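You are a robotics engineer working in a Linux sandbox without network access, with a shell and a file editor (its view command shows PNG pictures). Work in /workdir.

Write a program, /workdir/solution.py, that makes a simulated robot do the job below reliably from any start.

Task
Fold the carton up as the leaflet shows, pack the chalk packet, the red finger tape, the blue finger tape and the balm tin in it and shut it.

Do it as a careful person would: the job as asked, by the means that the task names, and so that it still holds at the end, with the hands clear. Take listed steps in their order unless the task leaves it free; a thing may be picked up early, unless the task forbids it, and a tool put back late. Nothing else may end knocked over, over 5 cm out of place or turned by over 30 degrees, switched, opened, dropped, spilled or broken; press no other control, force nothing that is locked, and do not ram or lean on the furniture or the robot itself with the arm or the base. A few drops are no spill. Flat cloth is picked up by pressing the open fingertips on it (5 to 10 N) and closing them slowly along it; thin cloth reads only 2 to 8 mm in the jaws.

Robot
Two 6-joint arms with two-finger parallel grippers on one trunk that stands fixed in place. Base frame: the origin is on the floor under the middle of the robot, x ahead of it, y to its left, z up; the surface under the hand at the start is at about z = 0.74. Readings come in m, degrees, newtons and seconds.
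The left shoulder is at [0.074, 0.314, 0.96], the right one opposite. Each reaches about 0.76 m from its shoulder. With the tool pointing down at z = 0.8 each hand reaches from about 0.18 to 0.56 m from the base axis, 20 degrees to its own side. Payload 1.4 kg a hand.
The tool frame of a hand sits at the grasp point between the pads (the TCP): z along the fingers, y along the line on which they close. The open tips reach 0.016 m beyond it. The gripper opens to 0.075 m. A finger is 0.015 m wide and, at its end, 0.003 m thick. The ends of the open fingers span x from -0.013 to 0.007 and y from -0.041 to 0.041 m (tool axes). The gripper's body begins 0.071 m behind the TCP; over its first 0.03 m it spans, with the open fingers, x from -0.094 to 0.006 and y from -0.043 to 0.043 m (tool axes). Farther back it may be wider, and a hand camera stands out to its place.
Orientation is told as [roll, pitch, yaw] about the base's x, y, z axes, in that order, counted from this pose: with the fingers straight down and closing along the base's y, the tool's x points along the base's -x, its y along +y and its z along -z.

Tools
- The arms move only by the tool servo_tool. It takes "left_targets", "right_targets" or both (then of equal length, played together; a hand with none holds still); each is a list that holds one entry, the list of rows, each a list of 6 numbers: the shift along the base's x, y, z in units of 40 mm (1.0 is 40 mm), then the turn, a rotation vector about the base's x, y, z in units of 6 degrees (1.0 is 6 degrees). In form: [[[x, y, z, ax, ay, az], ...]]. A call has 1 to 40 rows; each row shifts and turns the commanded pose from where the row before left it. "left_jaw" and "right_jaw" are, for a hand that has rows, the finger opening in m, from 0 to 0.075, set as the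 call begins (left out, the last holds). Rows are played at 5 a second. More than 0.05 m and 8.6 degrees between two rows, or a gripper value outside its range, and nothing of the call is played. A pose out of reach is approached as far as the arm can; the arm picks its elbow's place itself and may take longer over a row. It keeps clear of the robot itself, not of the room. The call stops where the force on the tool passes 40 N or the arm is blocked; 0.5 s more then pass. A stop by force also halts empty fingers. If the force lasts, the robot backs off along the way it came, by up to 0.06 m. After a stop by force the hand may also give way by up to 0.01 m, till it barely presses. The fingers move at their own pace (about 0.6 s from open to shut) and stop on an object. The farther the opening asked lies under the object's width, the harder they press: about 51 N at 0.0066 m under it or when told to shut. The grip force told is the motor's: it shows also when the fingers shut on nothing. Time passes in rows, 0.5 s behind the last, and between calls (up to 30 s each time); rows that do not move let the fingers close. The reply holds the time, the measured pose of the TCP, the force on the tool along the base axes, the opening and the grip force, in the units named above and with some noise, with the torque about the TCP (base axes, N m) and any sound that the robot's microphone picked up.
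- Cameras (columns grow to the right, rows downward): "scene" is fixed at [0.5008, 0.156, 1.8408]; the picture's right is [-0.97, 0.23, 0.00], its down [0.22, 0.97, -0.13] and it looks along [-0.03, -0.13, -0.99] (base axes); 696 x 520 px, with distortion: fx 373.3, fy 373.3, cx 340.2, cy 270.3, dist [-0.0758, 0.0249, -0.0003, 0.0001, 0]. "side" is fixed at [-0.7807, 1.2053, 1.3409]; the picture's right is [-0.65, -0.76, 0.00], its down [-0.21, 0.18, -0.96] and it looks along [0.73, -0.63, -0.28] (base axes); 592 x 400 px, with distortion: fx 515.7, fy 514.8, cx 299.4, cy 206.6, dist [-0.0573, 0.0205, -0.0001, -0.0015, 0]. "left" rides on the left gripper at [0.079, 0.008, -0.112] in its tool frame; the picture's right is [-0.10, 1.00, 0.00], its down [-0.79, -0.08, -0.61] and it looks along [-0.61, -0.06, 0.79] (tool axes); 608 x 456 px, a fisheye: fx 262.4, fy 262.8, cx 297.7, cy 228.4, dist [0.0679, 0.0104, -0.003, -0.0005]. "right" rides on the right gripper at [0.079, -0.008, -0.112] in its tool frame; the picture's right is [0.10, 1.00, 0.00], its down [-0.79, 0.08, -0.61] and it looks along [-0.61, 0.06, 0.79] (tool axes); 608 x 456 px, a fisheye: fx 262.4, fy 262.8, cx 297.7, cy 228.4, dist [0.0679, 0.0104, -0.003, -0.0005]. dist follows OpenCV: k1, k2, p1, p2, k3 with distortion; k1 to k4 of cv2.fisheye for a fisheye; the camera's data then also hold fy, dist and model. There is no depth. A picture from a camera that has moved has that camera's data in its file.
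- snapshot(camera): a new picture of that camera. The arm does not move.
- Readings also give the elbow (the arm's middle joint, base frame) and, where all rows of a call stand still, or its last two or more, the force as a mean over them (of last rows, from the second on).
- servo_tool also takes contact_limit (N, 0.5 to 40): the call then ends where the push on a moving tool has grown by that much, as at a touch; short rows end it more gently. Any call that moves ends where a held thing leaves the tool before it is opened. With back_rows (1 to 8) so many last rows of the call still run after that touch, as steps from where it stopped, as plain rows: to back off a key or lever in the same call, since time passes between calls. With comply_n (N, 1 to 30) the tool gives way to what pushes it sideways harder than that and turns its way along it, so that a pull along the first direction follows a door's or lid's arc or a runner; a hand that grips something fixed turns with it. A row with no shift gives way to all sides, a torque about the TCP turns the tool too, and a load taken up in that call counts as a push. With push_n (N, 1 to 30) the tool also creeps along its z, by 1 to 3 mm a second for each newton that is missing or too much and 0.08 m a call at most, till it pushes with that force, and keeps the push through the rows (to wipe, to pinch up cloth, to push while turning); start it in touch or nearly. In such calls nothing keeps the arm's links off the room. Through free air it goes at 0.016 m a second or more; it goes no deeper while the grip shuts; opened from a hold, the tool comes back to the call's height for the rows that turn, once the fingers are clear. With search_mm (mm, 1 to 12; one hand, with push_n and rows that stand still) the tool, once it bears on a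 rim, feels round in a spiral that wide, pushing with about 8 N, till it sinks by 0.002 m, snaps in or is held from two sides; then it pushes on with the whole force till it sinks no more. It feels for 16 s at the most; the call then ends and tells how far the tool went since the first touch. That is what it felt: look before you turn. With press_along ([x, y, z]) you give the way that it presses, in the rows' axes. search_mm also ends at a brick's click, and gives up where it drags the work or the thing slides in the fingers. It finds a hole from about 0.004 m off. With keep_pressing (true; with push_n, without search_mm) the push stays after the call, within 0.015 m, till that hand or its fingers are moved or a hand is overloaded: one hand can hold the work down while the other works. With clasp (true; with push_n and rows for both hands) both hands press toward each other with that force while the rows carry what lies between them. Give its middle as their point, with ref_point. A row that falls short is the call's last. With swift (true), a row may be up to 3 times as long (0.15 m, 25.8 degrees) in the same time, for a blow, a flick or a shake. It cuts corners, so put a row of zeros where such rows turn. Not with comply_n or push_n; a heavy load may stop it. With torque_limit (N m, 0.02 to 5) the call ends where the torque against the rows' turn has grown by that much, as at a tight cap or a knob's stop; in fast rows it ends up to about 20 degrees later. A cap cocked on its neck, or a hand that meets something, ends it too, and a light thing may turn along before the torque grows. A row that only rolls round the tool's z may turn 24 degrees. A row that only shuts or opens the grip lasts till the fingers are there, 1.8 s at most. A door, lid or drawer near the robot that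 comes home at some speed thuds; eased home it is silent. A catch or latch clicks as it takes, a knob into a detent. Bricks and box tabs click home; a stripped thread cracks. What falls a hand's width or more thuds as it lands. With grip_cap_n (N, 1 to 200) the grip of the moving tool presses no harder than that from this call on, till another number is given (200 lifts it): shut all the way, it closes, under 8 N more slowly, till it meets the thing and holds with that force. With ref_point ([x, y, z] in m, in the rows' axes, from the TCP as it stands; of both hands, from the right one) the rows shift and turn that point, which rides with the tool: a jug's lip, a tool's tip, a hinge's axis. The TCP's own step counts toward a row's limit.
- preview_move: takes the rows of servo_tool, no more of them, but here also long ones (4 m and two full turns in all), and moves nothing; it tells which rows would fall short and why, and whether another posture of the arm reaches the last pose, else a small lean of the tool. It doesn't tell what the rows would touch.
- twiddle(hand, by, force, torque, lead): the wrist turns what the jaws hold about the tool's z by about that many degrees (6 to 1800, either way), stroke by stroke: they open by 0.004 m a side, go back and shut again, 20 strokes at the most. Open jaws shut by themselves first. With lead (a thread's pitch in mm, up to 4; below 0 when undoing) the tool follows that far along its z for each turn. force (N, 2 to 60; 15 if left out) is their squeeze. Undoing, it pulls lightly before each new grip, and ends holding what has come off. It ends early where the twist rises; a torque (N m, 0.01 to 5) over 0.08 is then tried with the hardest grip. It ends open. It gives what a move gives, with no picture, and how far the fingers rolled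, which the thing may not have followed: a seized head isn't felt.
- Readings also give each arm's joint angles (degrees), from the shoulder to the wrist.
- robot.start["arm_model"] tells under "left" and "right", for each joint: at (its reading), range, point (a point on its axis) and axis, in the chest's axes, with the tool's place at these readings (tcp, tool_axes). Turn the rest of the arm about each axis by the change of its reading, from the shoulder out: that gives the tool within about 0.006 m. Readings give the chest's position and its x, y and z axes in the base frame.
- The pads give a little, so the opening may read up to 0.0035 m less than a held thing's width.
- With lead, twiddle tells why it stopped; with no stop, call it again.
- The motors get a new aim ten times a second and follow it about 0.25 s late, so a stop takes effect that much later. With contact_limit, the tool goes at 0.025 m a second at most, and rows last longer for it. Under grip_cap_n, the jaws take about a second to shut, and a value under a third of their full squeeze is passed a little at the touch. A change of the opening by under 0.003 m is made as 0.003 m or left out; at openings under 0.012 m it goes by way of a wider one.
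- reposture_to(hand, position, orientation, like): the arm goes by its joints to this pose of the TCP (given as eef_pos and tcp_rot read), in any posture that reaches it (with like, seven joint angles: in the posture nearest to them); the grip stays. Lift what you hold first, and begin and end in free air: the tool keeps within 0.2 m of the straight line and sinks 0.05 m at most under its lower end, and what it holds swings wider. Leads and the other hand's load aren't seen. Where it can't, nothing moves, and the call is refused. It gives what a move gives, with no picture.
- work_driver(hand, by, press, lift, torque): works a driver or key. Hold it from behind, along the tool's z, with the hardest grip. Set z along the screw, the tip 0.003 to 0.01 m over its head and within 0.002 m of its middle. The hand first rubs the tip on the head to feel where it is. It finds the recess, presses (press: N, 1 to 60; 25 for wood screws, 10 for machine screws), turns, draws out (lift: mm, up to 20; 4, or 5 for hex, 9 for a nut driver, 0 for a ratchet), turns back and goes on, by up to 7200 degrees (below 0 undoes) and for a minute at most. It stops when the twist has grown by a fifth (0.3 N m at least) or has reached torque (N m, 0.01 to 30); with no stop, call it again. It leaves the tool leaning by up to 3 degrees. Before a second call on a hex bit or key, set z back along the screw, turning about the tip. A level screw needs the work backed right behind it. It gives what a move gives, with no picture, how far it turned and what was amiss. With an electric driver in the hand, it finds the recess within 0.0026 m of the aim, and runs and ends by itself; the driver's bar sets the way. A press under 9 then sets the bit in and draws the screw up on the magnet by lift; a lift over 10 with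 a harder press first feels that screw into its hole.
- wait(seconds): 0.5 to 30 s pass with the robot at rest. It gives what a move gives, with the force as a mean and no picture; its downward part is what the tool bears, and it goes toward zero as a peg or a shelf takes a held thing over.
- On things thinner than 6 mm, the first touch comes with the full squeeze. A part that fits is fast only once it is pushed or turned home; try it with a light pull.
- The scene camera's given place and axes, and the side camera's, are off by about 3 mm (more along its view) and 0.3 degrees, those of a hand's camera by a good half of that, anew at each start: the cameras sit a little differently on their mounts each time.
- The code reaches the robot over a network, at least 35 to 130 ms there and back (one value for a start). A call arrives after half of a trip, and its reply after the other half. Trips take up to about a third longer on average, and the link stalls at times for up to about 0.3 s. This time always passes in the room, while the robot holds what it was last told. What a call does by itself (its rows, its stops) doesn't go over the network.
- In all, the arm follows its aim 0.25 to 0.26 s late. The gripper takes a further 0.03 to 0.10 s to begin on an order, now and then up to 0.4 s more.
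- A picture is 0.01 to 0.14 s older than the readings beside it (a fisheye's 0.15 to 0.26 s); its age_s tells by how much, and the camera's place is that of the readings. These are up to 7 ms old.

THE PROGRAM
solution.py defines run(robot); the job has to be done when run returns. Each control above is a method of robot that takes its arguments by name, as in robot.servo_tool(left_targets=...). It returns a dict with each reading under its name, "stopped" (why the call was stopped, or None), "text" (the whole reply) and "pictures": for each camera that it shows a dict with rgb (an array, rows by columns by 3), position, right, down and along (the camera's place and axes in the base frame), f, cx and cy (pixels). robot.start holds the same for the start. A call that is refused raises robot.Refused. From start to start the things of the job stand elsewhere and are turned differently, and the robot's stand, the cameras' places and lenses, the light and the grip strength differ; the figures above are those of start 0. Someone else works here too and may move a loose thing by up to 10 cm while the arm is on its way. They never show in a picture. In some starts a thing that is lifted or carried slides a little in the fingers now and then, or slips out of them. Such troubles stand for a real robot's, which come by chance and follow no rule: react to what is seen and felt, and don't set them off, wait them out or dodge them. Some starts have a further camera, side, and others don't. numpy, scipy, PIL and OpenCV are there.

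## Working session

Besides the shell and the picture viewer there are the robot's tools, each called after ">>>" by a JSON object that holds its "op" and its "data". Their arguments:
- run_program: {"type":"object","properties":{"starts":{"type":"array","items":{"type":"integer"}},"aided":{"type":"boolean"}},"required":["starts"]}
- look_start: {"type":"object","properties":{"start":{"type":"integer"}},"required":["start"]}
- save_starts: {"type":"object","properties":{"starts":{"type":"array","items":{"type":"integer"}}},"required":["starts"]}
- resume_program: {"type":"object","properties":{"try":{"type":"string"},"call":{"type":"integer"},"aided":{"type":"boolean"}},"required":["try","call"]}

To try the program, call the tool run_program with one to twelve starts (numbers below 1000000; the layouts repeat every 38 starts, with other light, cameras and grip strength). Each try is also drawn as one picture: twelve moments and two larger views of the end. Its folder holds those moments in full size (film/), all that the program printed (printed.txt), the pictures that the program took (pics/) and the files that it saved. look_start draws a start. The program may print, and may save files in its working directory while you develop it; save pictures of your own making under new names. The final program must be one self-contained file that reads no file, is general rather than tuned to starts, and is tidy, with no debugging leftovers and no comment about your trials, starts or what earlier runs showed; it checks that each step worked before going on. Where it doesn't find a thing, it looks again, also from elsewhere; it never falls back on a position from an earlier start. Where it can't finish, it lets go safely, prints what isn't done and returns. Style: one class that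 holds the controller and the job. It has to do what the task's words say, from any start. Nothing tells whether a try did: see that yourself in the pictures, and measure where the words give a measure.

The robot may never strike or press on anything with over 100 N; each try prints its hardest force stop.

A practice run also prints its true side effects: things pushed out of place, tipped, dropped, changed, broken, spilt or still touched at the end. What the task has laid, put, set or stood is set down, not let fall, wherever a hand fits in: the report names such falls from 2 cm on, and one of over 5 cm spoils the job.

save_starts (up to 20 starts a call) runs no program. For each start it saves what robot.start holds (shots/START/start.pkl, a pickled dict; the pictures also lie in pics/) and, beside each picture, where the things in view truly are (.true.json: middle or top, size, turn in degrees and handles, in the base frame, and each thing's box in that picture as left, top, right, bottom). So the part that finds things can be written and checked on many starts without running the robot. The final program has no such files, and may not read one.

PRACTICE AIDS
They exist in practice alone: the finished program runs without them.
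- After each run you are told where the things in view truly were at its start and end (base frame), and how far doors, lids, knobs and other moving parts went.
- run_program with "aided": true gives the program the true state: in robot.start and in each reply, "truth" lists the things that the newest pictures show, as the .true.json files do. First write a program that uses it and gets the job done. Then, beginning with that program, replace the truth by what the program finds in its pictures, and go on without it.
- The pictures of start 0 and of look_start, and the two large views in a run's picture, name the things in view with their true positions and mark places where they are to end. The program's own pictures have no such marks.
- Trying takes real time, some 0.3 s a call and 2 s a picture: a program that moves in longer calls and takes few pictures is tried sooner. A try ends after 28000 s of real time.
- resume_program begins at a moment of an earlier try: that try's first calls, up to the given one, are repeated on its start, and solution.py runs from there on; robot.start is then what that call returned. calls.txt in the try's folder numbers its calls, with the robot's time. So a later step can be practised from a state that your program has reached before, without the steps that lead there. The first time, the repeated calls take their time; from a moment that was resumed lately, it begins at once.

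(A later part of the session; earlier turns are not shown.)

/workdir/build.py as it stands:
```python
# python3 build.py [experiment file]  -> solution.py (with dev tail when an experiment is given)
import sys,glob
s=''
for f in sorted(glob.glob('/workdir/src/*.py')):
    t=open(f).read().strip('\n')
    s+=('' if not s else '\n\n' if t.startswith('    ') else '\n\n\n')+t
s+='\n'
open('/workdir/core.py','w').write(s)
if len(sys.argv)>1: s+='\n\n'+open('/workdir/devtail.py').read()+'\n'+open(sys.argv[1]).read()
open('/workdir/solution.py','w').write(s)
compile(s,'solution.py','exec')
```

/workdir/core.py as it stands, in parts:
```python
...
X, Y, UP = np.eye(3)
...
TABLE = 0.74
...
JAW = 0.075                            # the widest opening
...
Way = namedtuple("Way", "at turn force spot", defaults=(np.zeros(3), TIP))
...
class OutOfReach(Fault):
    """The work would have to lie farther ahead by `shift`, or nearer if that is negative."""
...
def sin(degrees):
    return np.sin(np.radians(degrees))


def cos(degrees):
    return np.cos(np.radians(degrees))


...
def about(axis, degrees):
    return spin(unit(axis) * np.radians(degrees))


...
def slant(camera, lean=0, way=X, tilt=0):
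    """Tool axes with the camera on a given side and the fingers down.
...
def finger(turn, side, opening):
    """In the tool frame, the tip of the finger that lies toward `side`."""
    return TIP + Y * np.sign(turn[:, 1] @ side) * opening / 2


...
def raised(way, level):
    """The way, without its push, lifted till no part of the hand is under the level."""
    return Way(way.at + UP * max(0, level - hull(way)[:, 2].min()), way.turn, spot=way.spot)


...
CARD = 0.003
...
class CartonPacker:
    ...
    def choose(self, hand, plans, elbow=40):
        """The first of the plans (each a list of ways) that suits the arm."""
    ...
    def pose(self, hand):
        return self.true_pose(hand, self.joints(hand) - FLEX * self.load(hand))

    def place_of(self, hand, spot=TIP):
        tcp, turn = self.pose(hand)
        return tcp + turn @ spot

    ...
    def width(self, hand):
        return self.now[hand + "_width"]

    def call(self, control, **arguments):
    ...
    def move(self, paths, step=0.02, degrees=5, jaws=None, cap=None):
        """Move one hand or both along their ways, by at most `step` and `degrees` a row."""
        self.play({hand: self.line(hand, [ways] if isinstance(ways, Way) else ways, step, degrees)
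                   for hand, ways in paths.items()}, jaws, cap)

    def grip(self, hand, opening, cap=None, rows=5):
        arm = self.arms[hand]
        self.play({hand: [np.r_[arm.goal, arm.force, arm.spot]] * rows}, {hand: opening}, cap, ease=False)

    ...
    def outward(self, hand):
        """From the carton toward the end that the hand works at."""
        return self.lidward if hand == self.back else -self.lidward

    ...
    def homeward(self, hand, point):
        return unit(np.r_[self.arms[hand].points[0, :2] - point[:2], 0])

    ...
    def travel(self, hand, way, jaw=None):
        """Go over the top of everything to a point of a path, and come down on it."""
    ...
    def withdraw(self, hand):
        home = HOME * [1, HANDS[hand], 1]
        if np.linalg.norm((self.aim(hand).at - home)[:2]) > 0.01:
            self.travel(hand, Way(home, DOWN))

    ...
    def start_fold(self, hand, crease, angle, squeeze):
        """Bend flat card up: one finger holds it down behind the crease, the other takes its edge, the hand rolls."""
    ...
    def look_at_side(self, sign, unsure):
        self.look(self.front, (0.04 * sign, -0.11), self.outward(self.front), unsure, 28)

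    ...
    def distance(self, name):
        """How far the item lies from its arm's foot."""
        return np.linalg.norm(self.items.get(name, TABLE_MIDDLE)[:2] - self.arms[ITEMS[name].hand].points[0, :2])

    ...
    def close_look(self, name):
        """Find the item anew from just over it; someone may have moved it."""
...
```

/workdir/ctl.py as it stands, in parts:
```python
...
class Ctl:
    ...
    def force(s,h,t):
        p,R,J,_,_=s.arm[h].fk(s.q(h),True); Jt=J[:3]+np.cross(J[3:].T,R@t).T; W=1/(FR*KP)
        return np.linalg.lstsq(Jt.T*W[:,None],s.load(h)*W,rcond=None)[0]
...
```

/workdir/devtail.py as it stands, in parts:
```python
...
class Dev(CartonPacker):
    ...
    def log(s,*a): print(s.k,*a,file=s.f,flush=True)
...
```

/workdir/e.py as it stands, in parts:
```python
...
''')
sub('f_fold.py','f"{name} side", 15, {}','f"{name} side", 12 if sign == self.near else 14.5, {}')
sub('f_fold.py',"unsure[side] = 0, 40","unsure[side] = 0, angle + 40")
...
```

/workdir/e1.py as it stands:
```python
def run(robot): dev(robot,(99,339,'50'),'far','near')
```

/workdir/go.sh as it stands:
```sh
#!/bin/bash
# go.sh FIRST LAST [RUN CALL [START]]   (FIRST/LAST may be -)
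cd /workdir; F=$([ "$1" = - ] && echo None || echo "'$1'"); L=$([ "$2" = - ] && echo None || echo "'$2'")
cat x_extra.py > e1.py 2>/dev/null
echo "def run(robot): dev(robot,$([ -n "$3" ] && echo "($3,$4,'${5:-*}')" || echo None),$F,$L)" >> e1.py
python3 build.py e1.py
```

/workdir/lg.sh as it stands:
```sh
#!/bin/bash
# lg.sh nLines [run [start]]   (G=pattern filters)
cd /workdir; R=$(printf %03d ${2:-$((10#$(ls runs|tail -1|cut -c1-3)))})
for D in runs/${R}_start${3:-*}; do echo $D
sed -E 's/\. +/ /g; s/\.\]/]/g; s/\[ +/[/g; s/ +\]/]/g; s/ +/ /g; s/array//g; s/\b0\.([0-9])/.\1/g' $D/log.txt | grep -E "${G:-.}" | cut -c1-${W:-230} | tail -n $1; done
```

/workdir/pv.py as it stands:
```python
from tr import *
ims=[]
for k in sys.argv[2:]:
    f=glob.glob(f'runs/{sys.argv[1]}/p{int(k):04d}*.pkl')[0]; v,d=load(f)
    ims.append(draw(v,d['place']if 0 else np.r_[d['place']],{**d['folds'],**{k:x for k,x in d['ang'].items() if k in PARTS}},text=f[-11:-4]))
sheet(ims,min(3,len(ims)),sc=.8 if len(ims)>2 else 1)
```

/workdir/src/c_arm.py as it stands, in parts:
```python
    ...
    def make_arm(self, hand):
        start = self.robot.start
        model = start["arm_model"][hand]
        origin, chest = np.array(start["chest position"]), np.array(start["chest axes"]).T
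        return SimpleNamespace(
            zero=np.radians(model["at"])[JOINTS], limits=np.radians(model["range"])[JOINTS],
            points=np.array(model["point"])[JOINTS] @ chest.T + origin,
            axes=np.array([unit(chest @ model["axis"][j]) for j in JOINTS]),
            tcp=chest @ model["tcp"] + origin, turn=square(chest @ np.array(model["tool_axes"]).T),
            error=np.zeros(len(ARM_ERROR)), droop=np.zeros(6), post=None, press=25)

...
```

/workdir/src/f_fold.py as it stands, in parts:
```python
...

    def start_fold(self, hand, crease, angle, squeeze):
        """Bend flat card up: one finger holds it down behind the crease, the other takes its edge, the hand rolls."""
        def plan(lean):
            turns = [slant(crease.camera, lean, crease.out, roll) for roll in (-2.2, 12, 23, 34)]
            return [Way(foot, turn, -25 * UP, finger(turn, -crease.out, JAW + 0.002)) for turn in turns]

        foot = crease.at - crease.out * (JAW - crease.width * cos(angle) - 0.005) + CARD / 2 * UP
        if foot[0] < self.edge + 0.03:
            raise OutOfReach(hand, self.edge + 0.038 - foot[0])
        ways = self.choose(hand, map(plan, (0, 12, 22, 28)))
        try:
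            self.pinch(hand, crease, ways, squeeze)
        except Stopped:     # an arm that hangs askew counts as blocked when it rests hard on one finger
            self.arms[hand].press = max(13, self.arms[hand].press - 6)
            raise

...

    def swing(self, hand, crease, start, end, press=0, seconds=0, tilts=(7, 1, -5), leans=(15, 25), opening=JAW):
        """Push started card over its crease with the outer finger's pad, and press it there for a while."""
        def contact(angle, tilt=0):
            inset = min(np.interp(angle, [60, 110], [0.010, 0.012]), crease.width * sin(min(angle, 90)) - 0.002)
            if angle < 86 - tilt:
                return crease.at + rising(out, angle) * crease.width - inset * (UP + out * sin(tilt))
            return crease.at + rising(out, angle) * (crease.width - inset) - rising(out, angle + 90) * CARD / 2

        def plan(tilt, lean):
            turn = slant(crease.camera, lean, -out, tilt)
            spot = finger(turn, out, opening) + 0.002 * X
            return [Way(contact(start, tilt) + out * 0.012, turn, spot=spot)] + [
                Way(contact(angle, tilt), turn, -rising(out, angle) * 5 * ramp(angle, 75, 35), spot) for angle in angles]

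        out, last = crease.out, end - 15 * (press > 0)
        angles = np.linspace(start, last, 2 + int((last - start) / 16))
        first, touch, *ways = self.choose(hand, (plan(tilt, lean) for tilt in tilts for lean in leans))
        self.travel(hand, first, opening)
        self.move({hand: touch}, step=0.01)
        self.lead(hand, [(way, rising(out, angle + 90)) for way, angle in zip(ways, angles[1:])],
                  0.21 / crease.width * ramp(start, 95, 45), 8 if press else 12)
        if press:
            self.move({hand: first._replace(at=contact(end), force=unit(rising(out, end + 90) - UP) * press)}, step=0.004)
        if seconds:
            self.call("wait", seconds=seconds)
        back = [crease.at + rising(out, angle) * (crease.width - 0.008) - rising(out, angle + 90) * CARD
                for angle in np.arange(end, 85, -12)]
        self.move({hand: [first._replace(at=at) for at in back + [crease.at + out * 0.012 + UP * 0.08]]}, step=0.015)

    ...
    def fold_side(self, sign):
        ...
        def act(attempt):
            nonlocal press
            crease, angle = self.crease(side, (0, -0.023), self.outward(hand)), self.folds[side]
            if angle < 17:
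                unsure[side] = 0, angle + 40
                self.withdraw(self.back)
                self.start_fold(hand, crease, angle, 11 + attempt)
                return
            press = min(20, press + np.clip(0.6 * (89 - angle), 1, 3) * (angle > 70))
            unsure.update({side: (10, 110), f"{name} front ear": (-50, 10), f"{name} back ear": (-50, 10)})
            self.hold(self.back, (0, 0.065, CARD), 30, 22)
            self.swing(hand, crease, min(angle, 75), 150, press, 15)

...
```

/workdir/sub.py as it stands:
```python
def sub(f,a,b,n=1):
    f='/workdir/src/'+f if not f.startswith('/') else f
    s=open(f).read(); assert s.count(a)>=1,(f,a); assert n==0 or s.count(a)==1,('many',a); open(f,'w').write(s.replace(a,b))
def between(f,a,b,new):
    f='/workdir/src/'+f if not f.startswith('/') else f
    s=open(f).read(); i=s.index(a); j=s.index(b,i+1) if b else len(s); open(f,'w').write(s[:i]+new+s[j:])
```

```bash
cd /workdir; python3 sm.py 102; python3 pn.py "102_*"; python3 tq.py "102_*" side;  G="item|>|####" ./lg.sh 12 99 57 | cut -c1-150; python3 pv.py 099_start57 $(ls runs/099_start57/p15*le.png | head -3 | sed -E 's/.*p0*([0-9]+)le.png/\1/')
```

```text
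50:|s P 0 P 0 P 0 P 11 P 22 S 88|br ...|s P <590 row 8 left : arm was blocked on something ou> 0 P <610 row 6 left : arm was blocked on something ou> 0 P <634 row 7 left : arm was blocked on something ou> 1 P <660 row 7 left : arm was blocked on something ou> 1 P <686 row 7 left : arm was blocked on something ou> 1 P <712 row 7 left : arm was blocked on something ou> 1 P <739 row 7 left : arm was blocked on something ou> 1 P <766 row 7 left : arm was blocked on something ou> 1 P <793 row 7 left : arm was blocked on something ou> 1 P <819 row 7 left : arm was blocked on something ou> 1 P <846 row 7 left : arm was blocked on something ou> 1 P <872 row 7 left : arm was blocked on something ou> 1 885 EXC [('dev', 1952), ('<lambda>', 1943), ('f', 1937), ('fold_side', 1242), ('fold', 1084), ('persist', 466)] Fault('the right side does not stay up')

50 _side -1 l 0.0 -0.7/74 -0.3/74 0.9/75 0.7/69 0.8/66 -0.4/65 -0.5/62 0.0/35 -> 0/0
50 _side -1 l 0.0 -0.6/75 -0.3/75 0.9/75 0.4/70 0.8/65 -0.7/64 -0.2/61 0.1/34 -> 0/0
50 _side -1 l 0.0 -0.7/75 -0.2/75 0.9/75 0.4/69 0.8/67 -0.7/64 -0.1/59 0.0/33 -> 0/0
50 _side -1 l 0.0 -0.5/75 0.2/75 0.1/71 0.8/64 0.8/64 0.7/64 0.3/34 -> 11/11
50 _side -1 l 10.6 -0.6/74 0.0/74 0.9/74 0.8/71 0.9/66 -0.2/65 -0.3/64 0.2/45 -> 22/23
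50 _side 1 l 0.0 0.0/75 -> 590 !! STOP stopped in row 8 (
50 _side 1 l 0.0 0.0/75 -> 610 !! STOP stopped in row 6 (
50 _side 1 l 0.06 -1.1/75 -1.2/75 -1.1/68 -1.0/66 -> 634 !! STOP stopped in row 7 (
50 _side 1 l 1.29 -1.1/75 -1.1/75 -1.1/68 -1.1/66 -> 660 !! STOP stopped in row 7 (
50 _side 1 l 1.12 -1.0/74 -1.2/75 -1.3/68 -1.2/65 -> 686 !! STOP stopped in row 7 (
50 _side 1 l 1.33 -1.2/75 -1.2/75 -1.2/68 -1.2/65 -> 712 !! STOP stopped in row 7 (
50 _side 1 l 1.11 -1.1/74 -1.1/74 -1.2/68 -1.1/64 -1.1/60 -> 739 !! STOP stopped in row 7 (
50 _side 1 l 1.22 -1.0/74 -1.1/75 -1.2/68 -1.2/64 -1.1/61 -> 766 !! STOP stopped in row 7 (
50 _side 1 l 1.41 -1.1/75 -1.2/75 -1.1/68 -1.2/64 -1.3/60 -> 793 !! STOP stopped in row 7 (
50 _side 1 l 1.16 -1.0/75 -1.1/75 -1.2/68 -1.2/64 -> 819 !! STOP stopped in row 7 (
50 _side 1 l 1.25 -1.0/75 -1.1/75 -1.2/68 -1.3/65 -1.2/60 -> 846 !! STOP stopped in row 7 (
50 _side 1 l 0.85 -1.1/74 -1.2/75 -1.3/68 -1.3/64 -> 872 !! STOP stopped in row 7 (
50 _side -1 -1.4 -2.4 -0.9 -0.9(-5,1) -0.9(-6,3) -2.2(-8,2) -2.0(-7,6) 34.4(-33,12) -> 0/0
50 _side -1 -1.0 -2.1 -0.9 -1.0(-6,-1) -0.9(-8,2) -2.3(-10,2) -2.3(-10,3) 34.5(-35,12) -> 0/0
50 _side -1 -1.1 -1.6 -0.8 -0.9(-6,-0) -1.3(-9,-1) -2.4(-10,1) -1.7(-7,8) 35.3(-34,13) -> 0/0
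50 _side -1 -1.6 -2.2 -2.2(-5,-2) -2.0(-7,3) -0.8(-1,9) -1.0(-1,9) 33.2(-36,10) -> 11/11
50 _side 1 -2.9 -3.5 -4.1(-8,-1) -4.3(-10,-1) -> 634 !! STOP 
50 _side 1 -3.1 -3.5 -4.2(-8,-1) -4.2(-9,-0) -> 660 !! STOP 
50 _side 1 -2.9 -3.2 -3.7(-6,0) -4.0(-9,1) -> 686 !! STOP 
50 _side 1 -3.2 -3.5 -4.0(-7,0) -4.2(-8,1) -> 712 !! STOP 
50 _side 1 -3.0 -3.3 -3.6(-5,0) -3.9(-8,2) -3.9(-10,4) -> 739 !! STOP 
50 _side 1 -2.7 -2.6 -3.5(-7,0) -4.0(-11,-0) -3.9(-11,2) -> 766 !! STOP 
50 _side 1 -2.9 -3.2 -4.1(-9,-2) -4.2(-11,-0) -3.9(-11,4) -> 793 !! STOP 
50 _side 1 -2.8 -3.1 -3.8(-7,-0) -3.9(-9,2) -> 819 !! STOP 
50 _side 1 -3.2 -3.5 -3.9(-6,1) -4.0(-7,2) -4.0(-11,4) -> 846 !! STOP 
50 _side 1 -2.5 -2.4 -3.2(-6,0) -3.2(-8,2) -> 872 !! STOP 
runs/099_start57
1677 > set_aside chalk packet
1677 > draw_near chalk packet
1691 item chal .00 None 
1696 item chal .88 [.743 .413 280] e=[-1 1] z=.752 tilt=0
1701 item chal .87 [.746 .414 280] e=[2 2] z=.752 tilt=0
1701 > set_aside chalk packet
1701 > draw_near chalk packet
1715 item chal .00 None 
1720 item chal .88 [.744 .414 280] e=[-0 2] z=.752 tilt=0
1725 item chal .87 [.747 .414 280] e=[3 2] z=.752 tilt=0
1725 EXC [('logged', 1908), ('pack', 1702), ('f', 1935), ('pack_item', 1747), ('persist', 466)] Fault('the chalk packet does not get into the carton')
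1729 #### end t=1856 real=1504
```

```bash
cd /workdir; cat > x_extra.py <<'EOF'
def _x(c):
    hand=c.front; c.look_at_side(-c.near,{}); c.withdraw(c.back)
    crease=c.crease('left side',(0,-0.023),c.outward(hand))
    play=c.play
    def p(plans,*a,**k):
        play(plans,*a,**k)
        if c.arms[hand].force.any():
            c.call('wait',seconds=.5); c.call('snapshot',camera=hand); t,R=c.pose(hand)
            cl=c.place_of(hand,finger(R,crease.out,c.width(hand))); he=c.place_of(hand,finger(R,-crease.out,c.width(hand)))
            c.log(c.file,'roll %.1f'%np.degrees(np.arcsin(R[:,2]@crease.out)),'claw %.1f z %.1f heel %.1f z %.1f'%tuple(1e3*np.r_[(cl-crease.at)@crease.out,cl[2]-TABLE,(he-crease.at)@crease.out,he[2]-TABLE]),c.width(hand),c.now[hand+'_gripper_force'],'ls',c.ang['left side'],c.tplace)
    c.play=p
    c.start_fold(hand,crease,0,11); del c.play
    c.look_at_side(-c.near,{'left side':(0,40)})
_f=_flat; _flat=lambda c:_f(c)+[('x',lambda:_x(c))]
EOF
./go.sh x x 99 339 50
```

```text
(no output)
```

>>> {"op": "resume_program", "data": {"try": "runs/099_start50", "call": 339, "aided": true}}

```text
start 50: the program ran to its end; ended at 375 s after 53 calls; force stops 0; side effects: none; picture: runs/103_start50/film.png
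truly, at the start (base frame, m): carton middle [0.467, -0.074, 0.741], turned -180.0 degrees; chalk packet middle [0.639, 0.327, 0.752], turned 112.0 degrees; carton inside top [0.467, -0.076, 0.743], turned -180.0 degrees; finger tape middle [0.451, 0.277, 0.75], turned -55.0 degrees; finger tape middle [0.547, -0.457, 0.75], turned -54.0 degrees; balm tin middle [0.687, -0.338, 0.75], turned -24.0 degrees; carton right front ear middle [0.346, 0.033, 0.741], turned to -0.0 degrees (shut 90.0, open 0.0); carton inner wall middle [0.467, 0.087, 0.741], turned to -0.0 degrees (shut 90.0, open 0.0); carton wall top middle [0.467, 0.06, 0.741], turned to -0.0 degrees (shut 90.0, open 0.0); carton front wall middle [0.467, 0.032, 0.741], turned to -0.0 degrees (shut 90.0, open 0.0); carton right side middle [0.346, -0.074, 0.741], turned to 0.0 degrees (shut 90.0, open 0.0); carton right lid wing middle [0.356, -0.285, 0.741], turned to 0.0 degrees (shut 90.0, open 0.0); carton left front ear middle [0.588, 0.033, 0.741], turned to -0.0 degrees (shut 90.0, open 0.0); carton right back ear middle [0.346, -0.18, 0.741], turned to 0.0 degrees (shut 90.0, open 0.0); carton lid flap middle [0.467, -0.378, 0.741], turned to 0.0 degrees (shut 90.0, open 0.0); carton back wall middle [0.467, -0.18, 0.741], turned to -0.0 degrees (shut 90.0, open 0.0)
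truly, at the end (base frame, m): carton middle [0.386, 0.049, 0.742], turned 180.0 degrees; chalk packet middle [0.639, 0.327, 0.752], turned 112.0 degrees; carton inside top [0.386, 0.047, 0.743], turned 180.0 degrees; finger tape middle [0.444, 0.31, 0.75], turned -50.0 degrees; finger tape middle [0.547, -0.457, 0.75], turned -54.0 degrees; balm tin middle [0.687, -0.338, 0.75], turned -24.0 degrees; carton front wall middle [0.386, 0.155, 0.742], turned to 0.0 degrees (shut 90.0, open 0.0); carton wall top middle [0.386, 0.183, 0.742], turned to 0.0 degrees (shut 90.0, open 0.0); carton inner wall middle [0.387, 0.21, 0.742], turned to 0.0 degrees (shut 90.0, open 0.0); carton left front ear middle [0.507, 0.156, 0.742], turned to 0.0 degrees (shut 90.0, open 0.0); carton left side middle [0.507, 0.048, 0.742], turned to 0.0 degrees (shut 90.0, open 0.0); carton right front ear middle [0.265, 0.157, 0.742], turned to 0.0 degrees (shut 90.0, open 0.0); carton lid flap middle [0.385, -0.255, 0.742], turned to 0.1 degrees (shut 90.0, open 0.0); carton right side middle [0.265, 0.049, 0.742], turned to 0.0 degrees (shut 90.0, open 0.0); carton right lid wing middle [0.274, -0.161, 0.742], turned to 0.1 degrees (shut 90.0, open 0.0); carton back wall middle [0.386, -0.057, 0.742], turned to -0.0 degrees (shut 90.0, open 0.0)
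truly, parts that move: carton right front ear turns from 90 (shut) to 0 (open) degrees: -0 at the start, -0 to -0 on the way, 0 at the end; carton inner wall turns from 90 (shut) to 0 (open) degrees: -0 at the start, -0 to -0 on the way, 0 at the end; carton wall top turns from 90 (shut) to 0 (open) degrees: -0 at the start, -0 to -0 on the way, 0 at the end; carton front wall turns from 90 (shut) to 0 (open) degrees: -0 at the start, -0 to 0.1 on the way, 0 at the end; carton right side turns from 90 (shut) to 0 (open) degrees: 0 at the start, 0 to 0 on the way, 0 at the end; carton right lid wing turns from 90 (shut) to 0 (open) degrees: 0 at the start, 0 to 0.1 on the way, 0.1 at the end; carton left front ear turns from 90 (shut) to 0 (open) degrees: -0 at the start, -0 to -0 on the way, 0 at the end; carton right back ear turns from 90 (shut) to 0 (open) degrees: 0 at the start, 0 to 0 on the way, 0 at the end
```

```bash
cd /workdir; ./lg.sh 16; python3 - <<'EOF'
import cv2,glob,numpy as np
fs=sorted(glob.glob('runs/103_start50/p*le.png'))[1:-1]
ims=[cv2.resize(cv2.imread(f)[150:270,170:450],None,fx=2,fy=2,interpolation=cv2.INTER_CUBIC) for f in fs][:9]
ims+=[ims[0]*0]*(-len(ims)%3)
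cv2.imwrite('m1.png',np.vstack([np.hstack(ims[i:i+3]) for i in range(0,len(ims),3)]))
EOF
```

```text
runs/103_start50
344 le [.388 .054] 179.4 q=.61 e=[2.4 1.6 -.6]
346 > start_fold left .0 11.0
355 p0355le roll -1.4 claw 56.3 z 8.6 heel -18.3 z 10.1 .0747 .0 ls .1 [.387 .05 180]
359 p0359le roll -1.6 claw 54.4 z 7.5 heel -19.9 z 9.3 .0744 .0 ls .1 [.387 .05 180]
363 p0363le roll -.7 claw 57.1 z 14.4 heel -17.6 z 15.0 .0747 .1 ls .1 [.387 .05 180]
366 p0366le roll -.9 claw 51.0 z 13.3 heel -16.9 z 14.1 .0679 1.8 ls .1 [.388 .05 180]
369 p0369le roll -.8 claw 50.4 z 13.6 heel -16.2 z 14.3 .0667 19.9 ls .2 [.388 .05 180]
373 p0373le roll -1.6 claw 50.7 z 8.9 heel -13.4 z 10.7 .0642 6.4 ls -.0 [.387 .05 180]
376 p0376le roll -1.5 claw 50.5 z 8.7 heel -12.1 z 10.2 .0626 8.8 ls .0 [.387 .05 180]
380 p0380le roll 34.8 claw 20.7 z 34.3 heel -7.3 z 15.8 .0341 .1 ls .0 [.387 .05 180]
384 p0384le roll 38.7 claw 44.5 z 53.8 heel -13.5 z 10.4 .0744 .1 ls .0 [.387 .05 180]
391 le [.385 .053] 179.6 q=.62 e=[.8 1.6 -.4] ls=0/0
391 #### end t=375 real=55
392 truth {'rs': 0, 'rbe': 0, 'rfe': 0, 'rw': 0, 'iw': 0, 'bw': 0, 'wt': 0, 'fw': 0, 'l': 0, 'ls': 0, 'f': 0, 'lw': 0, 'lfe': 0, 'lbe': 0}
```

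View /workdir/m1.png

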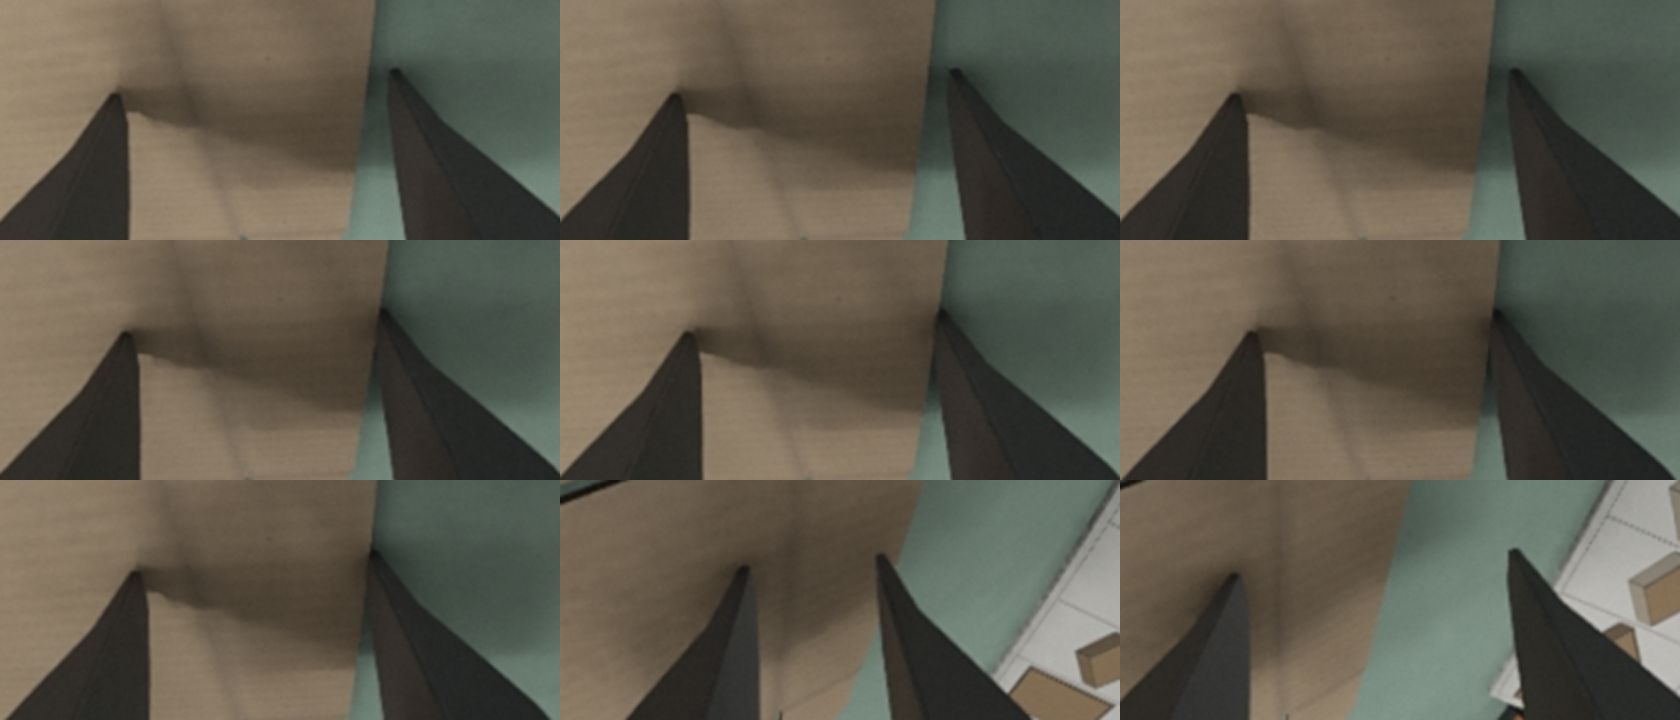

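```bash
cd /workdir; cat > ed.py <<'EOF'
from sub import *
between('f_fold.py','    def start_fold(self','    def swing(self','''    def start_fold(self, hand, crease, angle, attempt):
        """Bend flat card up: one finger holds it down behind the crease, the other takes its edge, the hand rolls."""
        def plan(lean):
            turns = [slant(crease.camera, lean, crease.out, roll) for roll in (-2.7 + (0, -1.2, 1.2, -2.4, 2.4)[attempt % 5], 34)]
            return [Way(foot, turn, -25 * UP, finger(turn, -crease.out, JAW + 0.002)) for turn in turns]

        foot = crease.at - crease.out * (JAW - crease.width * cos(angle) - 0.005) + CARD / 2 * UP
        if foot[0] < self.edge + 0.03:
            raise OutOfReach(hand, self.edge + 0.038 - foot[0])
        way = self.choose(hand, map(plan, (0, 12, 22, 28)))[0]
        try:
            self.pinch(hand, crease, way, 13 + attempt % 4)
        except Stopped:     # an arm that hangs askew counts as blocked when it rests hard on one finger
            self.arms[hand].press = max(13, self.arms[hand].press - 6)
            raise

    def pinch(self, hand, crease, level, squeeze):
        """The roll begins slowly: as the press goes over to the inner finger, the outer one slides up to the edge."""
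        def heel(opening):
            return finger(level.turn, -crease.out, opening + 0.002)

        def rolled(roll, force, share=1, closing=0):
            turn, opening = about(np.cross(crease.out, UP), roll) @ level.turn, self.width(hand) - closing
            return Way(foot + turn @ (heel(opening * share) - heel(opening)), turn, force, heel(opening * share))

        foot, first = level.at, -self.arms[hand].press * UP
        self.travel(hand, raised(rolled(-2, 0 * UP)._replace(spot=heel(JAW)), TABLE + 0.006), JAW)
        self.move({hand: [rolled(-2, -8 * UP, 0), rolled(0, first, 0.2)]}, step=0.004, degrees=0.4)
        self.grip(hand, 0.067, cap=200, rows=2)
        foot = np.r_[self.place_of(hand, heel(self.width(hand)))[:2], TABLE + CARD]
        press = level.force - 3 * crease.out
        ways = [rolled(4 * part, first + (press - first) * min(1, 3 * part), 0.2 + 0.8 * part, 0.002)
                for part in np.linspace(0, 1, 19)[1:]]
        self.move({hand: ways + [rolled(20, press, 1, 0.004), rolled(37, press, 1, 0.01)]},
                  degrees=2, jaws={hand: 0.035}, cap=squeeze)
        self.move({hand: rolled(37, -5 * UP)}, jaws={hand: JAW}, cap=200)
        self.move({hand: [raised(rolled(37, 0 * UP), TABLE + 0.007), raised(rolled(15, 0 * UP), TABLE + 0.063)]})

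''')
sub('f_fold.py','11 + attempt','attempt',0)
EOF
python3 ed.py; : > x_extra.py; ./go.sh far near 99 339 50
```

```text
(no output)
```

>>> {"op": "resume_program", "data": {"try": "runs/099_start50", "call": 339, "aided": true}}

```text
start 50: the program ran to its end; ended at 546 s after 179 calls; force stops 0; side effects: kit box is still touched; picture: runs/104_start50/film.png
truly, at the start (base frame, m): carton middle [0.467, -0.074, 0.741], turned -180.0 degrees; chalk packet middle [0.639, 0.327, 0.752], turned 112.0 degrees; carton inside top [0.467, -0.076, 0.743], turned -180.0 degrees; finger tape middle [0.451, 0.277, 0.75], turned -55.0 degrees; finger tape middle [0.547, -0.457, 0.75], turned -54.0 degrees; balm tin middle [0.687, -0.338, 0.75], turned -24.0 degrees; carton right front ear middle [0.346, 0.033, 0.741], turned to -0.0 degrees (shut 90.0, open 0.0); carton inner wall middle [0.467, 0.087, 0.741], turned to -0.0 degrees (shut 90.0, open 0.0); carton wall top middle [0.467, 0.06, 0.741], turned to -0.0 degrees (shut 90.0, open 0.0); carton front wall middle [0.467, 0.032, 0.741], turned to -0.0 degrees (shut 90.0, open 0.0); carton right side middle [0.346, -0.074, 0.741], turned to 0.0 degrees (shut 90.0, open 0.0); carton right lid wing middle [0.356, -0.285, 0.741], turned to 0.0 degrees (shut 90.0, open 0.0); carton left front ear middle [0.588, 0.033, 0.741], turned to -0.0 degrees (shut 90.0, open 0.0); carton right back ear middle [0.346, -0.18, 0.741], turned to 0.0 degrees (shut 90.0, open 0.0); carton lid flap middle [0.467, -0.378, 0.741], turned to 0.0 degrees (shut 90.0, open 0.0); carton back wall middle [0.467, -0.18, 0.741], turned to -0.0 degrees (shut 90.0, open 0.0)
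truly, at the end (base frame, m): carton middle [0.413, 0.053, 0.741], turned 180.0 degrees; chalk packet middle [0.639, 0.327, 0.752], turned 112.0 degrees; carton inside top [0.413, 0.051, 0.743], turned 180.0 degrees; finger tape middle [0.444, 0.31, 0.75], turned -50.0 degrees; finger tape middle [0.547, -0.457, 0.75], turned -54.0 degrees; balm tin middle [0.687, -0.338, 0.75], turned -24.0 degrees; carton back wall middle [0.413, -0.053, 0.741], turned to 0.0 degrees (shut 90.0, open 0.0); carton right front ear middle [0.299, 0.153, 0.768], turned to -42.0 degrees (shut 90.0, open 0.0); carton left back ear middle [0.518, -0.052, 0.766], turned to -17.7 degrees (shut 90.0, open 0.0); carton front wall middle [0.413, 0.159, 0.742], turned to 0.0 degrees (shut 90.0, open 0.0); carton wall top middle [0.413, 0.187, 0.742], turned to 0.0 degrees (shut 90.0, open 0.0); carton right back ear middle [0.3, -0.046, 0.768], turned to -42.0 degrees (shut 90.0, open 0.0); carton inner wall middle [0.413, 0.214, 0.742], turned to -0.0 degrees (shut 90.0, open 0.0); carton right side middle [0.319, 0.053, 0.766], turned to 95.3 degrees (shut 90.0, open 0.0); carton left side middle [0.51, 0.053, 0.766], turned to 88.9 degrees (shut 90.0, open 0.0); carton lid middle [0.413, -0.154, 0.741], turned to -0.0 degrees (shut 90.0, open 0.0)
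truly, parts that move: carton right front ear turns from 90 (shut) to 0 (open) degrees: -0 at the start, -74.1 to -0 on the way, -42 at the end; carton inner wall turns from 90 (shut) to 0 (open) degrees: -0 at the start, -0 to -0 on the way, -0 at the end; carton wall top turns from 90 (shut) to 0 (open) degrees: -0 at the start, -0 to -0 on the way, 0 at the end; carton front wall turns from 90 (shut) to 0 (open) degrees: -0 at the start, -0 to 0.1 on the way, 0 at the end; carton right side turns from 90 (shut) to 0 (open) degrees: 0 at the start, 0 to 159.4 on the way, 95.3 at the end; carton right lid wing turns from 90 (shut) to 0 (open) degrees: 0 at the start, 0 to 0.1 on the way, 0.1 at the end; carton left front ear turns from 90 (shut) to 0 (open) degrees: -0 at the start, -39.1 to -0 on the way, -20.3 at the end; carton right back ear turns from 90 (shut) to 0 (open) degrees: 0 at the start, -74.1 to 0 on the way, -42 at the end
Trying again: stopped in row 12 (left hand): the arm was blocked (hand on something outside); the commanded pose is now the measured one
```

```bash
cd /workdir; python3 sm.py 104; python3 pn.py "104_*"; python3 tq.py "104_*" side
```

```text
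50:|s P 26/21 S 90|br ..|s P <447 row 12 left : arm was blocked on something o> 0 P 32/22 S 96|end@517
50 _side -1 l 0.0 -0.8/74 -0.4/68 0.3/60 -> 26/21
50 _side 1 none
50 _side 1 l 0.45 1.3/75 1.3/67 0.7/57 -> 32/22
50 _side -1 -1.4 -1.6(-4,1) 32.6(-19,7) -> 26/21
50 _side 1 -4.2 -4.6(-7,1) 34.6(-22,6) -> 32/22
```

```bash
cd /workdir; cat > ed.py <<'EOF'
from sub import *
between('f_fold.py','    def start_fold(self','    def swing(self','''    def start_fold(self, hand, crease, angle, attempt):
        """Bend flat card up: the inner finger holds it down behind the crease, the outer one takes its edge, the hand rolls.

        The roll begins slowly: as the press goes over to the inner finger, the outer one slides up to the edge.
        """
        def heel(opening):
            return finger(level, -crease.out, opening + 0.002)

        def rolled(roll, force, share=1, closing=0):
            turn, opening = about(axis, roll) @ level, self.width(hand) - closing
            return Way(foot + turn @ (heel(opening * share) - heel(opening)), turn, force, heel(opening * share))

        def plan(lean):
            turn = slant(crease.camera, lean, crease.out, -2.7 + (0, -1.2, 1.2, -2.4, 2.4)[attempt % 5])
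            return [Way(foot, about(axis, roll) @ turn, press, finger(turn, -crease.out, JAW)) for roll in (0, 12, 24, 37)]

        axis, touch, press = np.cross(crease.out, UP), -13 * UP, -25 * UP - 3 * crease.out
        foot = crease.at - crease.out * (JAW - crease.width * cos(angle) - 0.005) + CARD / 2 * UP
        if foot[0] < self.edge + 0.03:
            raise OutOfReach(hand, self.edge + 0.038 - foot[0])
        level = self.choose(hand, map(plan, (0, 12, 22, 28)))[0].turn
        self.travel(hand, Way(foot + 0.009 * UP, about(axis, -2) @ level, spot=heel(JAW)), JAW)
        self.move({hand: [rolled(-2, touch / 2, 0), rolled(0, touch, 0.2)]}, step=0.004, degrees=0.4)
        self.grip(hand, 0.067, cap=200, rows=2)
        foot = np.r_[self.place_of(hand, heel(self.width(hand)))[:2], TABLE + CARD]
        ways = [rolled(4 * part, touch + (press - touch) * min(1, 3.5 * part), 0.2 + 0.8 * part, 0.002)
                for part in np.linspace(0, 1, 19)[1:]]
        self.move({hand: ways + [rolled(20, press, 1, 0.004), rolled(37, press, 1, 0.01)]},
                  degrees=2, jaws={hand: 0.035}, cap=13 + attempt % 4)
        self.move({hand: rolled(37, -5 * UP)}, jaws={hand: JAW}, cap=200)
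        self.move({hand: [raised(rolled(37, 0 * UP), TABLE + 0.007), raised(rolled(15, 0 * UP), TABLE + 0.063)]})

''')
sub('c_arm.py',', press=25','')
EOF
python3 ed.py; : > x_extra.py; ./go.sh w1 flap 99 983 60
```

```text
(no output)
```

>>> {"op": "resume_program", "data": {"try": "runs/099_start60", "call": 983, "aided": true}}

```text
start 60: the program ran to its end; ended at 1304 s after 210 calls; force stops 0; side effects: kit box lid is still touched; picture: runs/105_start60/film.png
truly, at the start (base frame, m): carton middle [0.446, -0.018, 0.741], turned 168.0 degrees; chalk packet middle [0.374, 0.365, 0.752], turned 114.0 degrees; carton inside top [0.446, -0.02, 0.743], turned 168.0 degrees; finger tape middle [0.585, 0.295, 0.75], turned -139.0 degrees; finger tape middle [0.6, -0.279, 0.75], turned 64.0 degrees; balm tin middle [0.668, -0.381, 0.75], turned -23.0 degrees; carton right back ear middle [0.305, -0.095, 0.741], turned to 0.0 degrees (shut 90.0, open 0.0); carton right lid wing middle [0.293, -0.199, 0.741], turned to 0.0 degrees (shut 90.0, open 0.0); carton back wall middle [0.423, -0.122, 0.741], turned to -0.0 degrees (shut 90.0, open 0.0); carton lid middle [0.401, -0.22, 0.741], turned to 0.0 degrees (shut 90.0, open 0.0); carton right side middle [0.328, 0.008, 0.741], turned to 0.0 degrees (shut 90.0, open 0.0); carton right front ear middle [0.351, 0.113, 0.741], turned to -0.0 degrees (shut 90.0, open 0.0); carton lid flap middle [0.381, -0.315, 0.741], turned to 0.0 degrees (shut 90.0, open 0.0); carton left back ear middle [0.541, -0.147, 0.741], turned to 0.0 degrees (shut 90.0, open 0.0); carton left lid wing middle [0.509, -0.247, 0.741], turned to 0.0 degrees (shut 90.0, open 0.0); carton front wall middle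 [0.469, 0.086, 0.741], turned to -0.0 degrees (shut 90.0, open 0.0)
truly, at the end (base frame, m): carton middle [0.403, 0.065, 0.742], turned 179.0 degrees; chalk packet middle [0.374, 0.365, 0.752], turned 114.0 degrees; carton inside top [0.403, 0.063, 0.743], turned 179.0 degrees; finger tape middle [0.585, 0.295, 0.75], turned -139.0 degrees; finger tape middle [0.56, -0.403, 0.75], turned 51.0 degrees; balm tin middle [0.668, -0.381, 0.75], turned -23.0 degrees; carton lid middle [0.398, -0.143, 0.741], turned to 0.0 degrees (shut 90.0, open 0.0); carton back wall middle [0.4, -0.042, 0.741], turned to -0.0 degrees (shut 90.0, open 0.0); carton left lid wing middle [0.488, -0.148, 0.76], turned to 94.1 degrees (shut 90.0, open 0.0); carton right lid wing middle [0.307, -0.144, 0.76], turned to 93.9 degrees (shut 90.0, open 0.0); carton lid flap middle [0.396, -0.232, 0.757], turned to 51.0 degrees (shut 90.0, open 0.0); carton right back ear middle [0.332, -0.015, 0.766], turned to 84.1 degrees (shut 90.0, open 0.0); carton left back ear middle [0.47, -0.017, 0.766], turned to 86.5 degrees (shut 90.0, open 0.0); carton left side middle [0.5, 0.062, 0.766], turned to 89.2 degrees (shut 90.0, open 0.0); carton right side middle [0.306, 0.067, 0.766], turned to 90.0 degrees (shut 90.0, open 0.0); carton inner wall middle [0.404, 0.139, 0.766], turned to 89.6 degrees (shut 90.0, open 0.0)
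truly, parts that move: carton right back ear turns from 90 (shut) to 0 (open) degrees: 0 at the start, 0 to 84.2 on the way, 84.1 at the end; carton right lid wing turns from 90 (shut) to 0 (open) degrees: 0 at the start, 0 to 172 on the way, 93.9 at the end; carton back wall turns from 90 (shut) to 0 (open) degrees: -0 at the start, -0.1 to -0 on the way, -0 at the end; carton lid turns from 90 (shut) to 0 (open) degrees: 0 at the start, 0 to 0.1 on the way, 0 at the end; carton right side turns from 90 (shut) to 0 (open) degrees: 0 at the start, 0 to 90 on the way, 90 at the end; carton right front ear turns from 90 (shut) to 0 (open) degrees: -0 at the start, -0 to 89.6 on the way, 89.6 at the end; carton lid flap turns from 90 (shut) to 0 (open) degrees: 0 at the start, 0 to 100.8 on the way, 51 at the end; carton left back ear turns from 90 (shut) to 0 (open) degrees: 0 at the start, 0 to 86.6 on the way, 86.5 at the end
Trying again: stopped in row 38 (right hand): the arm was blocked (hand on something outside); the commanded pose is now the measured one
```

```bash
cd /workdir; python3 sm.py 105; python3 pn.py "105_*"; python3 tq.py "105_*" .; sed -n '/^ITEMS/,/^$/p;/^class Item/,/^$/p;/^Item/,/^$/p' src/a_shape.py | cut -c1-200;  grep -n "^152[0-9] \|^15[34][0-9] " runs/099_start57/moves.txt | cut -c1-150
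```

```text
60:|w P <1000 row 38 right : arm was blocked on something > 21 S 95|w P 22 S 95|fl P 22 S 52|end@1192
60 _wing -1 r 0.0 0.0/74 -> 1000 !! STOP stopped in row 38
60 _wing 1 r 0.0 0.0/51 -> 22/24
60 _flap  r 0.0 0.0/50 -> 22/24
60 _wing 1 -2.2 -2.6(-6,2) 36.4(-19,15) -> 22/24
60 _flap  -2.2 -2.6(-6,2) 35.8(-20,15) -> 22/24
Item = namedtuple("Item", "solids height radius round hand slot")
ITEMS = {
ITEMS = {
    "chalk packet": Item([("white", prism(strip(-0.025, 0.025, 0.0375), 0, 0.024)),
    "chalk packet": Item([("white", prism(strip(-0.025, 0.025, 0.0375), 0, 0.024)),
                          ("blue", prism(strip(-0.025, -0.008, 0.0375), 0.024, 0.024))],
                          ("blue", prism(strip(-0.025, -0.008, 0.0375), 0.024, 0.024))],
                         0.024, 0.045, False, "left", (-0.041, -0.029)),
                         0.024, 0.045, False, "left", (-0.041, -0.029)),
    "red finger tape": Item(ring("red"), 0.02, 0.024, True, "left", (0.043, -0.03)),
    "red finger tape": Item(ring("red"), 0.02, 0.024, True, "left", (0.043, -0.03)),
    "blue finger tape": Item(ring("blue"), 0.02, 0.024, True, "right", (-0.038, 0.033)),
    "blue finger tape": Item(ring("blue"), 0.02, 0.024, True, "right", (-0.038, 0.033)),
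    "balm tin": Item([("green", prism(disc(0.025), 0, 0.02))], 0.02, 0.025, True, "right", (0.038, 0.033))}
    "balm tin": Item([("green", prism(disc(0.025), 0, 0.02))], 0.02, 0.025, True, "right", (0.038, 0.033))}


625:1521 r [139. 393. 141.] err [-0.3  0.3  1.1] dr [0. 0. 0.] F [-0. -0. -1.] w 74.5 g 0.1
626:1524 l [ -0. -12.  89.] err [-0.5  3.8 -1.7] dr [0. 0. 0.] F [-0. -1. -1.] w 0.0 g 46.2
627:1526 l [-20. -11. 120.] err [-0.2  1.2 -0.4] dr [0. 0. 0.] F [-0. -0. -1.] w 74.5 g 0.1
628:1531 l [-258. -334.   95.] err [-1.6  1.8  5.1] dr [ 0. -0.  0.] F [ 2.  0. -2.] w 74.5 g 0.1
629:1536 l [-326. -344.   56.] err [-0.5  0.7  5.7] dr [ 0. -0. -0.] F [ 0. -0. -1.] w 0.0 g 45.7
630:1538 l [-323. -346.   27.] err [-4.4  2.6 -2. ] dr [ 0.  0. -0.] F [-2. -1.  1.] w 0.0 g 45.9
631:1540 l [-225. -331.   53.] err [-2.3  0.6 -6.9] dr [-0.  1. -0.] F [-0. -0.  1.] w 0.0 g 45.4
632:1543 l [-226. -332.   73.] err [-1.2  1.3 -4.2] dr [-0.  0. -0.] F [-0. -0.  1.] w 0.0 g 46.0
633:1545 l [-16. -13. 118.] err [-3.7  2.8 -2.1] dr [ 0.  0. -0.] F [-0. -0.  0.] w 74.5 g 0.1
```

```bash
cd /workdir; grep -n "####" runs/099_start57/log.txt | tail -3; cat > x_extra.py <<'EOF'
def _x(c):
    name='chalk packet'; hand='left'
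    def see(tag):
        c.close_look(name); t=[t for t in c.truth if t['name']==name][0]; c.log('==',tag,t['centre'],t['yaw'],t['tilt'],'d=%.3f'%c.distance(name))
        place=c.items[name]; return place,c.homeward(hand,place)
    place,hw=see('start')
    # a: harder press
    top=np.r_[place[:2],TABLE+.024]+hw*.004
    s,e=c.choose(hand,([Way(top+hw*sl,slant(hw,lean),4*hw-10*UP) for sl in(0,.04)] for lean in(36,45,52,56)),elbow=28)
    c.travel(hand,Way(top+.005*UP,s.turn),0); c.move({hand:s._replace(force=-10*UP)},step=.004); c.move({hand:e},step=.005); c.log(c.now['left_wrist_force']); c.move({hand:[e._replace(force=0*UP),raised(e,TABLE+.06)]})
    place,hw=see('a')
    # b: pad of the upper finger
    def plans():
        for tilt in 36,42,48,54:
            for sg in 1,-1:
                turn=slant(sg*np.cross(UP,hw),0,-hw,tilt); op=.021/sin(tilt)
                top=np.r_[place[:2],TABLE+.024]+hw*.013
                yield [Way(top+hw*sl,turn,3*hw-6*UP,finger(turn,-hw,op)) for sl in(0,.04)]
    s,e=c.choose(hand,plans(),elbow=28); c.log(s.spot)
    c.travel(hand,Way(s.at+.008*UP+.004*hw,s.turn,spot=s.spot),2*abs(s.spot[1])); c.move({hand:s._replace(force=-6*UP)},step=.004); c.move({hand:e},step=.005); c.log(c.now['left_wrist_force']); c.move({hand:[e._replace(force=0*UP),raised(e,TABLE+.06)]})
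    place,hw=see('b')
    # c: sweep past a near corner
    t=np.cross(UP,hw); p=np.r_[place[:2],TABLE+.006]+hw*.014
    ws=c.choose(hand,([Way(p+t*a+hw*b,slant(hw,lean)) for a,b in((-.05,0),(-.03,.003),(-.01,.012),(.02,.022))] for lean in(36,45,50,54)),elbow=28)
    c.travel(hand,ws[0],0); c.move({hand:ws[1:]+[raised(ws[-1],TABLE+.06)]},step=.005)
    place,hw=see('c')
_f=_flat; _flat=lambda c:_f(c)+[('x',lambda:_x(c))]
EOF
./go.sh x x 99 1515 57
```

```text
120:1446 #### fold_back  t=1517 real=1261
126:1515 #### pack_item chalk packet t=1616 real=1358
179:1729 #### end t=1856 real=1504
```

>>> {"op": "resume_program", "data": {"try": "runs/099_start57", "call": 1515, "aided": true}}

```text
start 57: the program ran to its end; ended at 1678 s after 58 calls; force stops 1, the hardest at 40 N; side effects: none; picture: runs/106_start57/film.png
truly, at the start (base frame, m): carton middle [0.522, 0.134, 0.741], turned 148.0 degrees; chalk packet middle [0.736, 0.405, 0.752], turned -78.0 degrees; carton inside top [0.521, 0.133, 0.743], turned 148.0 degrees; finger tape middle [0.445, 0.372, 0.75], turned -85.0 degrees; finger tape middle [0.502, -0.229, 0.75], turned -83.0 degrees; balm tin middle [0.742, -0.264, 0.75], turned 109.0 degrees; carton right lid wing middle [0.316, 0.016, 0.741], turned to 0.0 degrees (shut 90.0, open 0.0); carton right side middle [0.42, 0.199, 0.741], turned to 0.0 degrees (shut 90.0, open 0.0); carton right back ear middle [0.363, 0.109, 0.741], turned to 0.0 degrees (shut 90.0, open 0.0); carton lid flap middle [0.36, -0.123, 0.741], turned to 0.0 degrees (shut 90.0, open 0.0); carton lid middle [0.411, -0.041, 0.741], turned to -0.0 degrees (shut 90.0, open 0.0); carton right front ear middle [0.477, 0.29, 0.741], turned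 to -0.0 degrees (shut 90.0, open 0.0); carton back wall middle [0.465, 0.044, 0.741], turned to -0.0 degrees (shut 90.0, open 0.0); carton front wall middle [0.579, 0.224, 0.741], turned to -0.0 degrees (shut 90.0, open 0.0); carton left lid wing middle [0.504, -0.103, 0.741], turned to 0.0 degrees (shut 90.0, open 0.0); carton wall top middle [0.594, 0.248, 0.741], turned to -0.0 degrees (shut 90.0, open 0.0)
truly, at the end (base frame, m): carton middle [0.411, 0.053, 0.741], turned -178.0 degrees; chalk packet middle [0.757, 0.371, 0.752], turned -60.0 degrees; carton inside top [0.411, 0.051, 0.743], turned -178.0 degrees; finger tape middle [0.444, 0.416, 0.75], turned -79.0 degrees; finger tape middle [0.506, -0.351, 0.75], turned -99.0 degrees; balm tin middle [0.742, -0.264, 0.75], turned 109.0 degrees; wrist wrap pack middle [0.82, 0.4, 0.79], turned -90.0 degrees; carton lid flap middle [0.421, -0.198, 0.874], turned to 53.0 degrees (shut 90.0, open 0.0); wrist wrap pack middle [0.82, 0.505, 0.79], turned -88.0 degrees; carton right lid wing middle [0.326, -0.129, 0.829], turned to 89.5 degrees (shut 90.0, open 0.0); wrist wrap pack middle [0.905, 0.4, 0.79], turned -89.0 degrees; carton lid middle [0.418, -0.133, 0.812], turned to -1.4 degrees (shut 90.0, open 0.0); wrist wrap pack middle [0.82, 0.61, 0.79], turned -93.0 degrees; wrist wrap pack middle [0.905, 0.505, 0.79], turned -87.0 degrees; carton left front ear middle [0.476, 0.134, 0.766], turned to 89.6 degrees (shut 90.0, open 0.0); carton left lid wing middle [0.509, -0.122, 0.829], turned to 94.3 degrees (shut 90.0, open 0.0)
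truly, parts that move: carton right lid wing turns from 90 (shut) to 0 (open) degrees: 0 at the start, 0 to 172 on the way, 89.5 at the end; carton right side turns from 90 (shut) to 0 (open) degrees: 0 at the start, 0 to 158.6 on the way, 90.1 at the end; carton right back ear turns from 90 (shut) to 0 (open) degrees: 0 at the start, -71.6 to 171 on the way, 92.6 at the end; carton lid flap turns from 90 (shut) to 0 (open) degrees: 0 at the start, 0 to 110.3 on the way, 53 at the end; carton lid turns from 90 (shut) to 0 (open) degrees: -0 at the start, -4.5 to 8.7 on the way, -1.4 at the end; carton right front ear turns from 90 (shut) to 0 (open) degrees: -0 at the start, -71.6 to 166.1 on the way, 89.6 at the end; carton back wall turns from 90 (shut) to 0 (open) degrees: -0 at the start, -0.5 to 89.7 on the way, 34.9 at the end; carton front wall turns from 90 (shut) to 0 (open) degrees: -0 at the start, -0.1 to 90.8 on the way, 89.4 at the end
```

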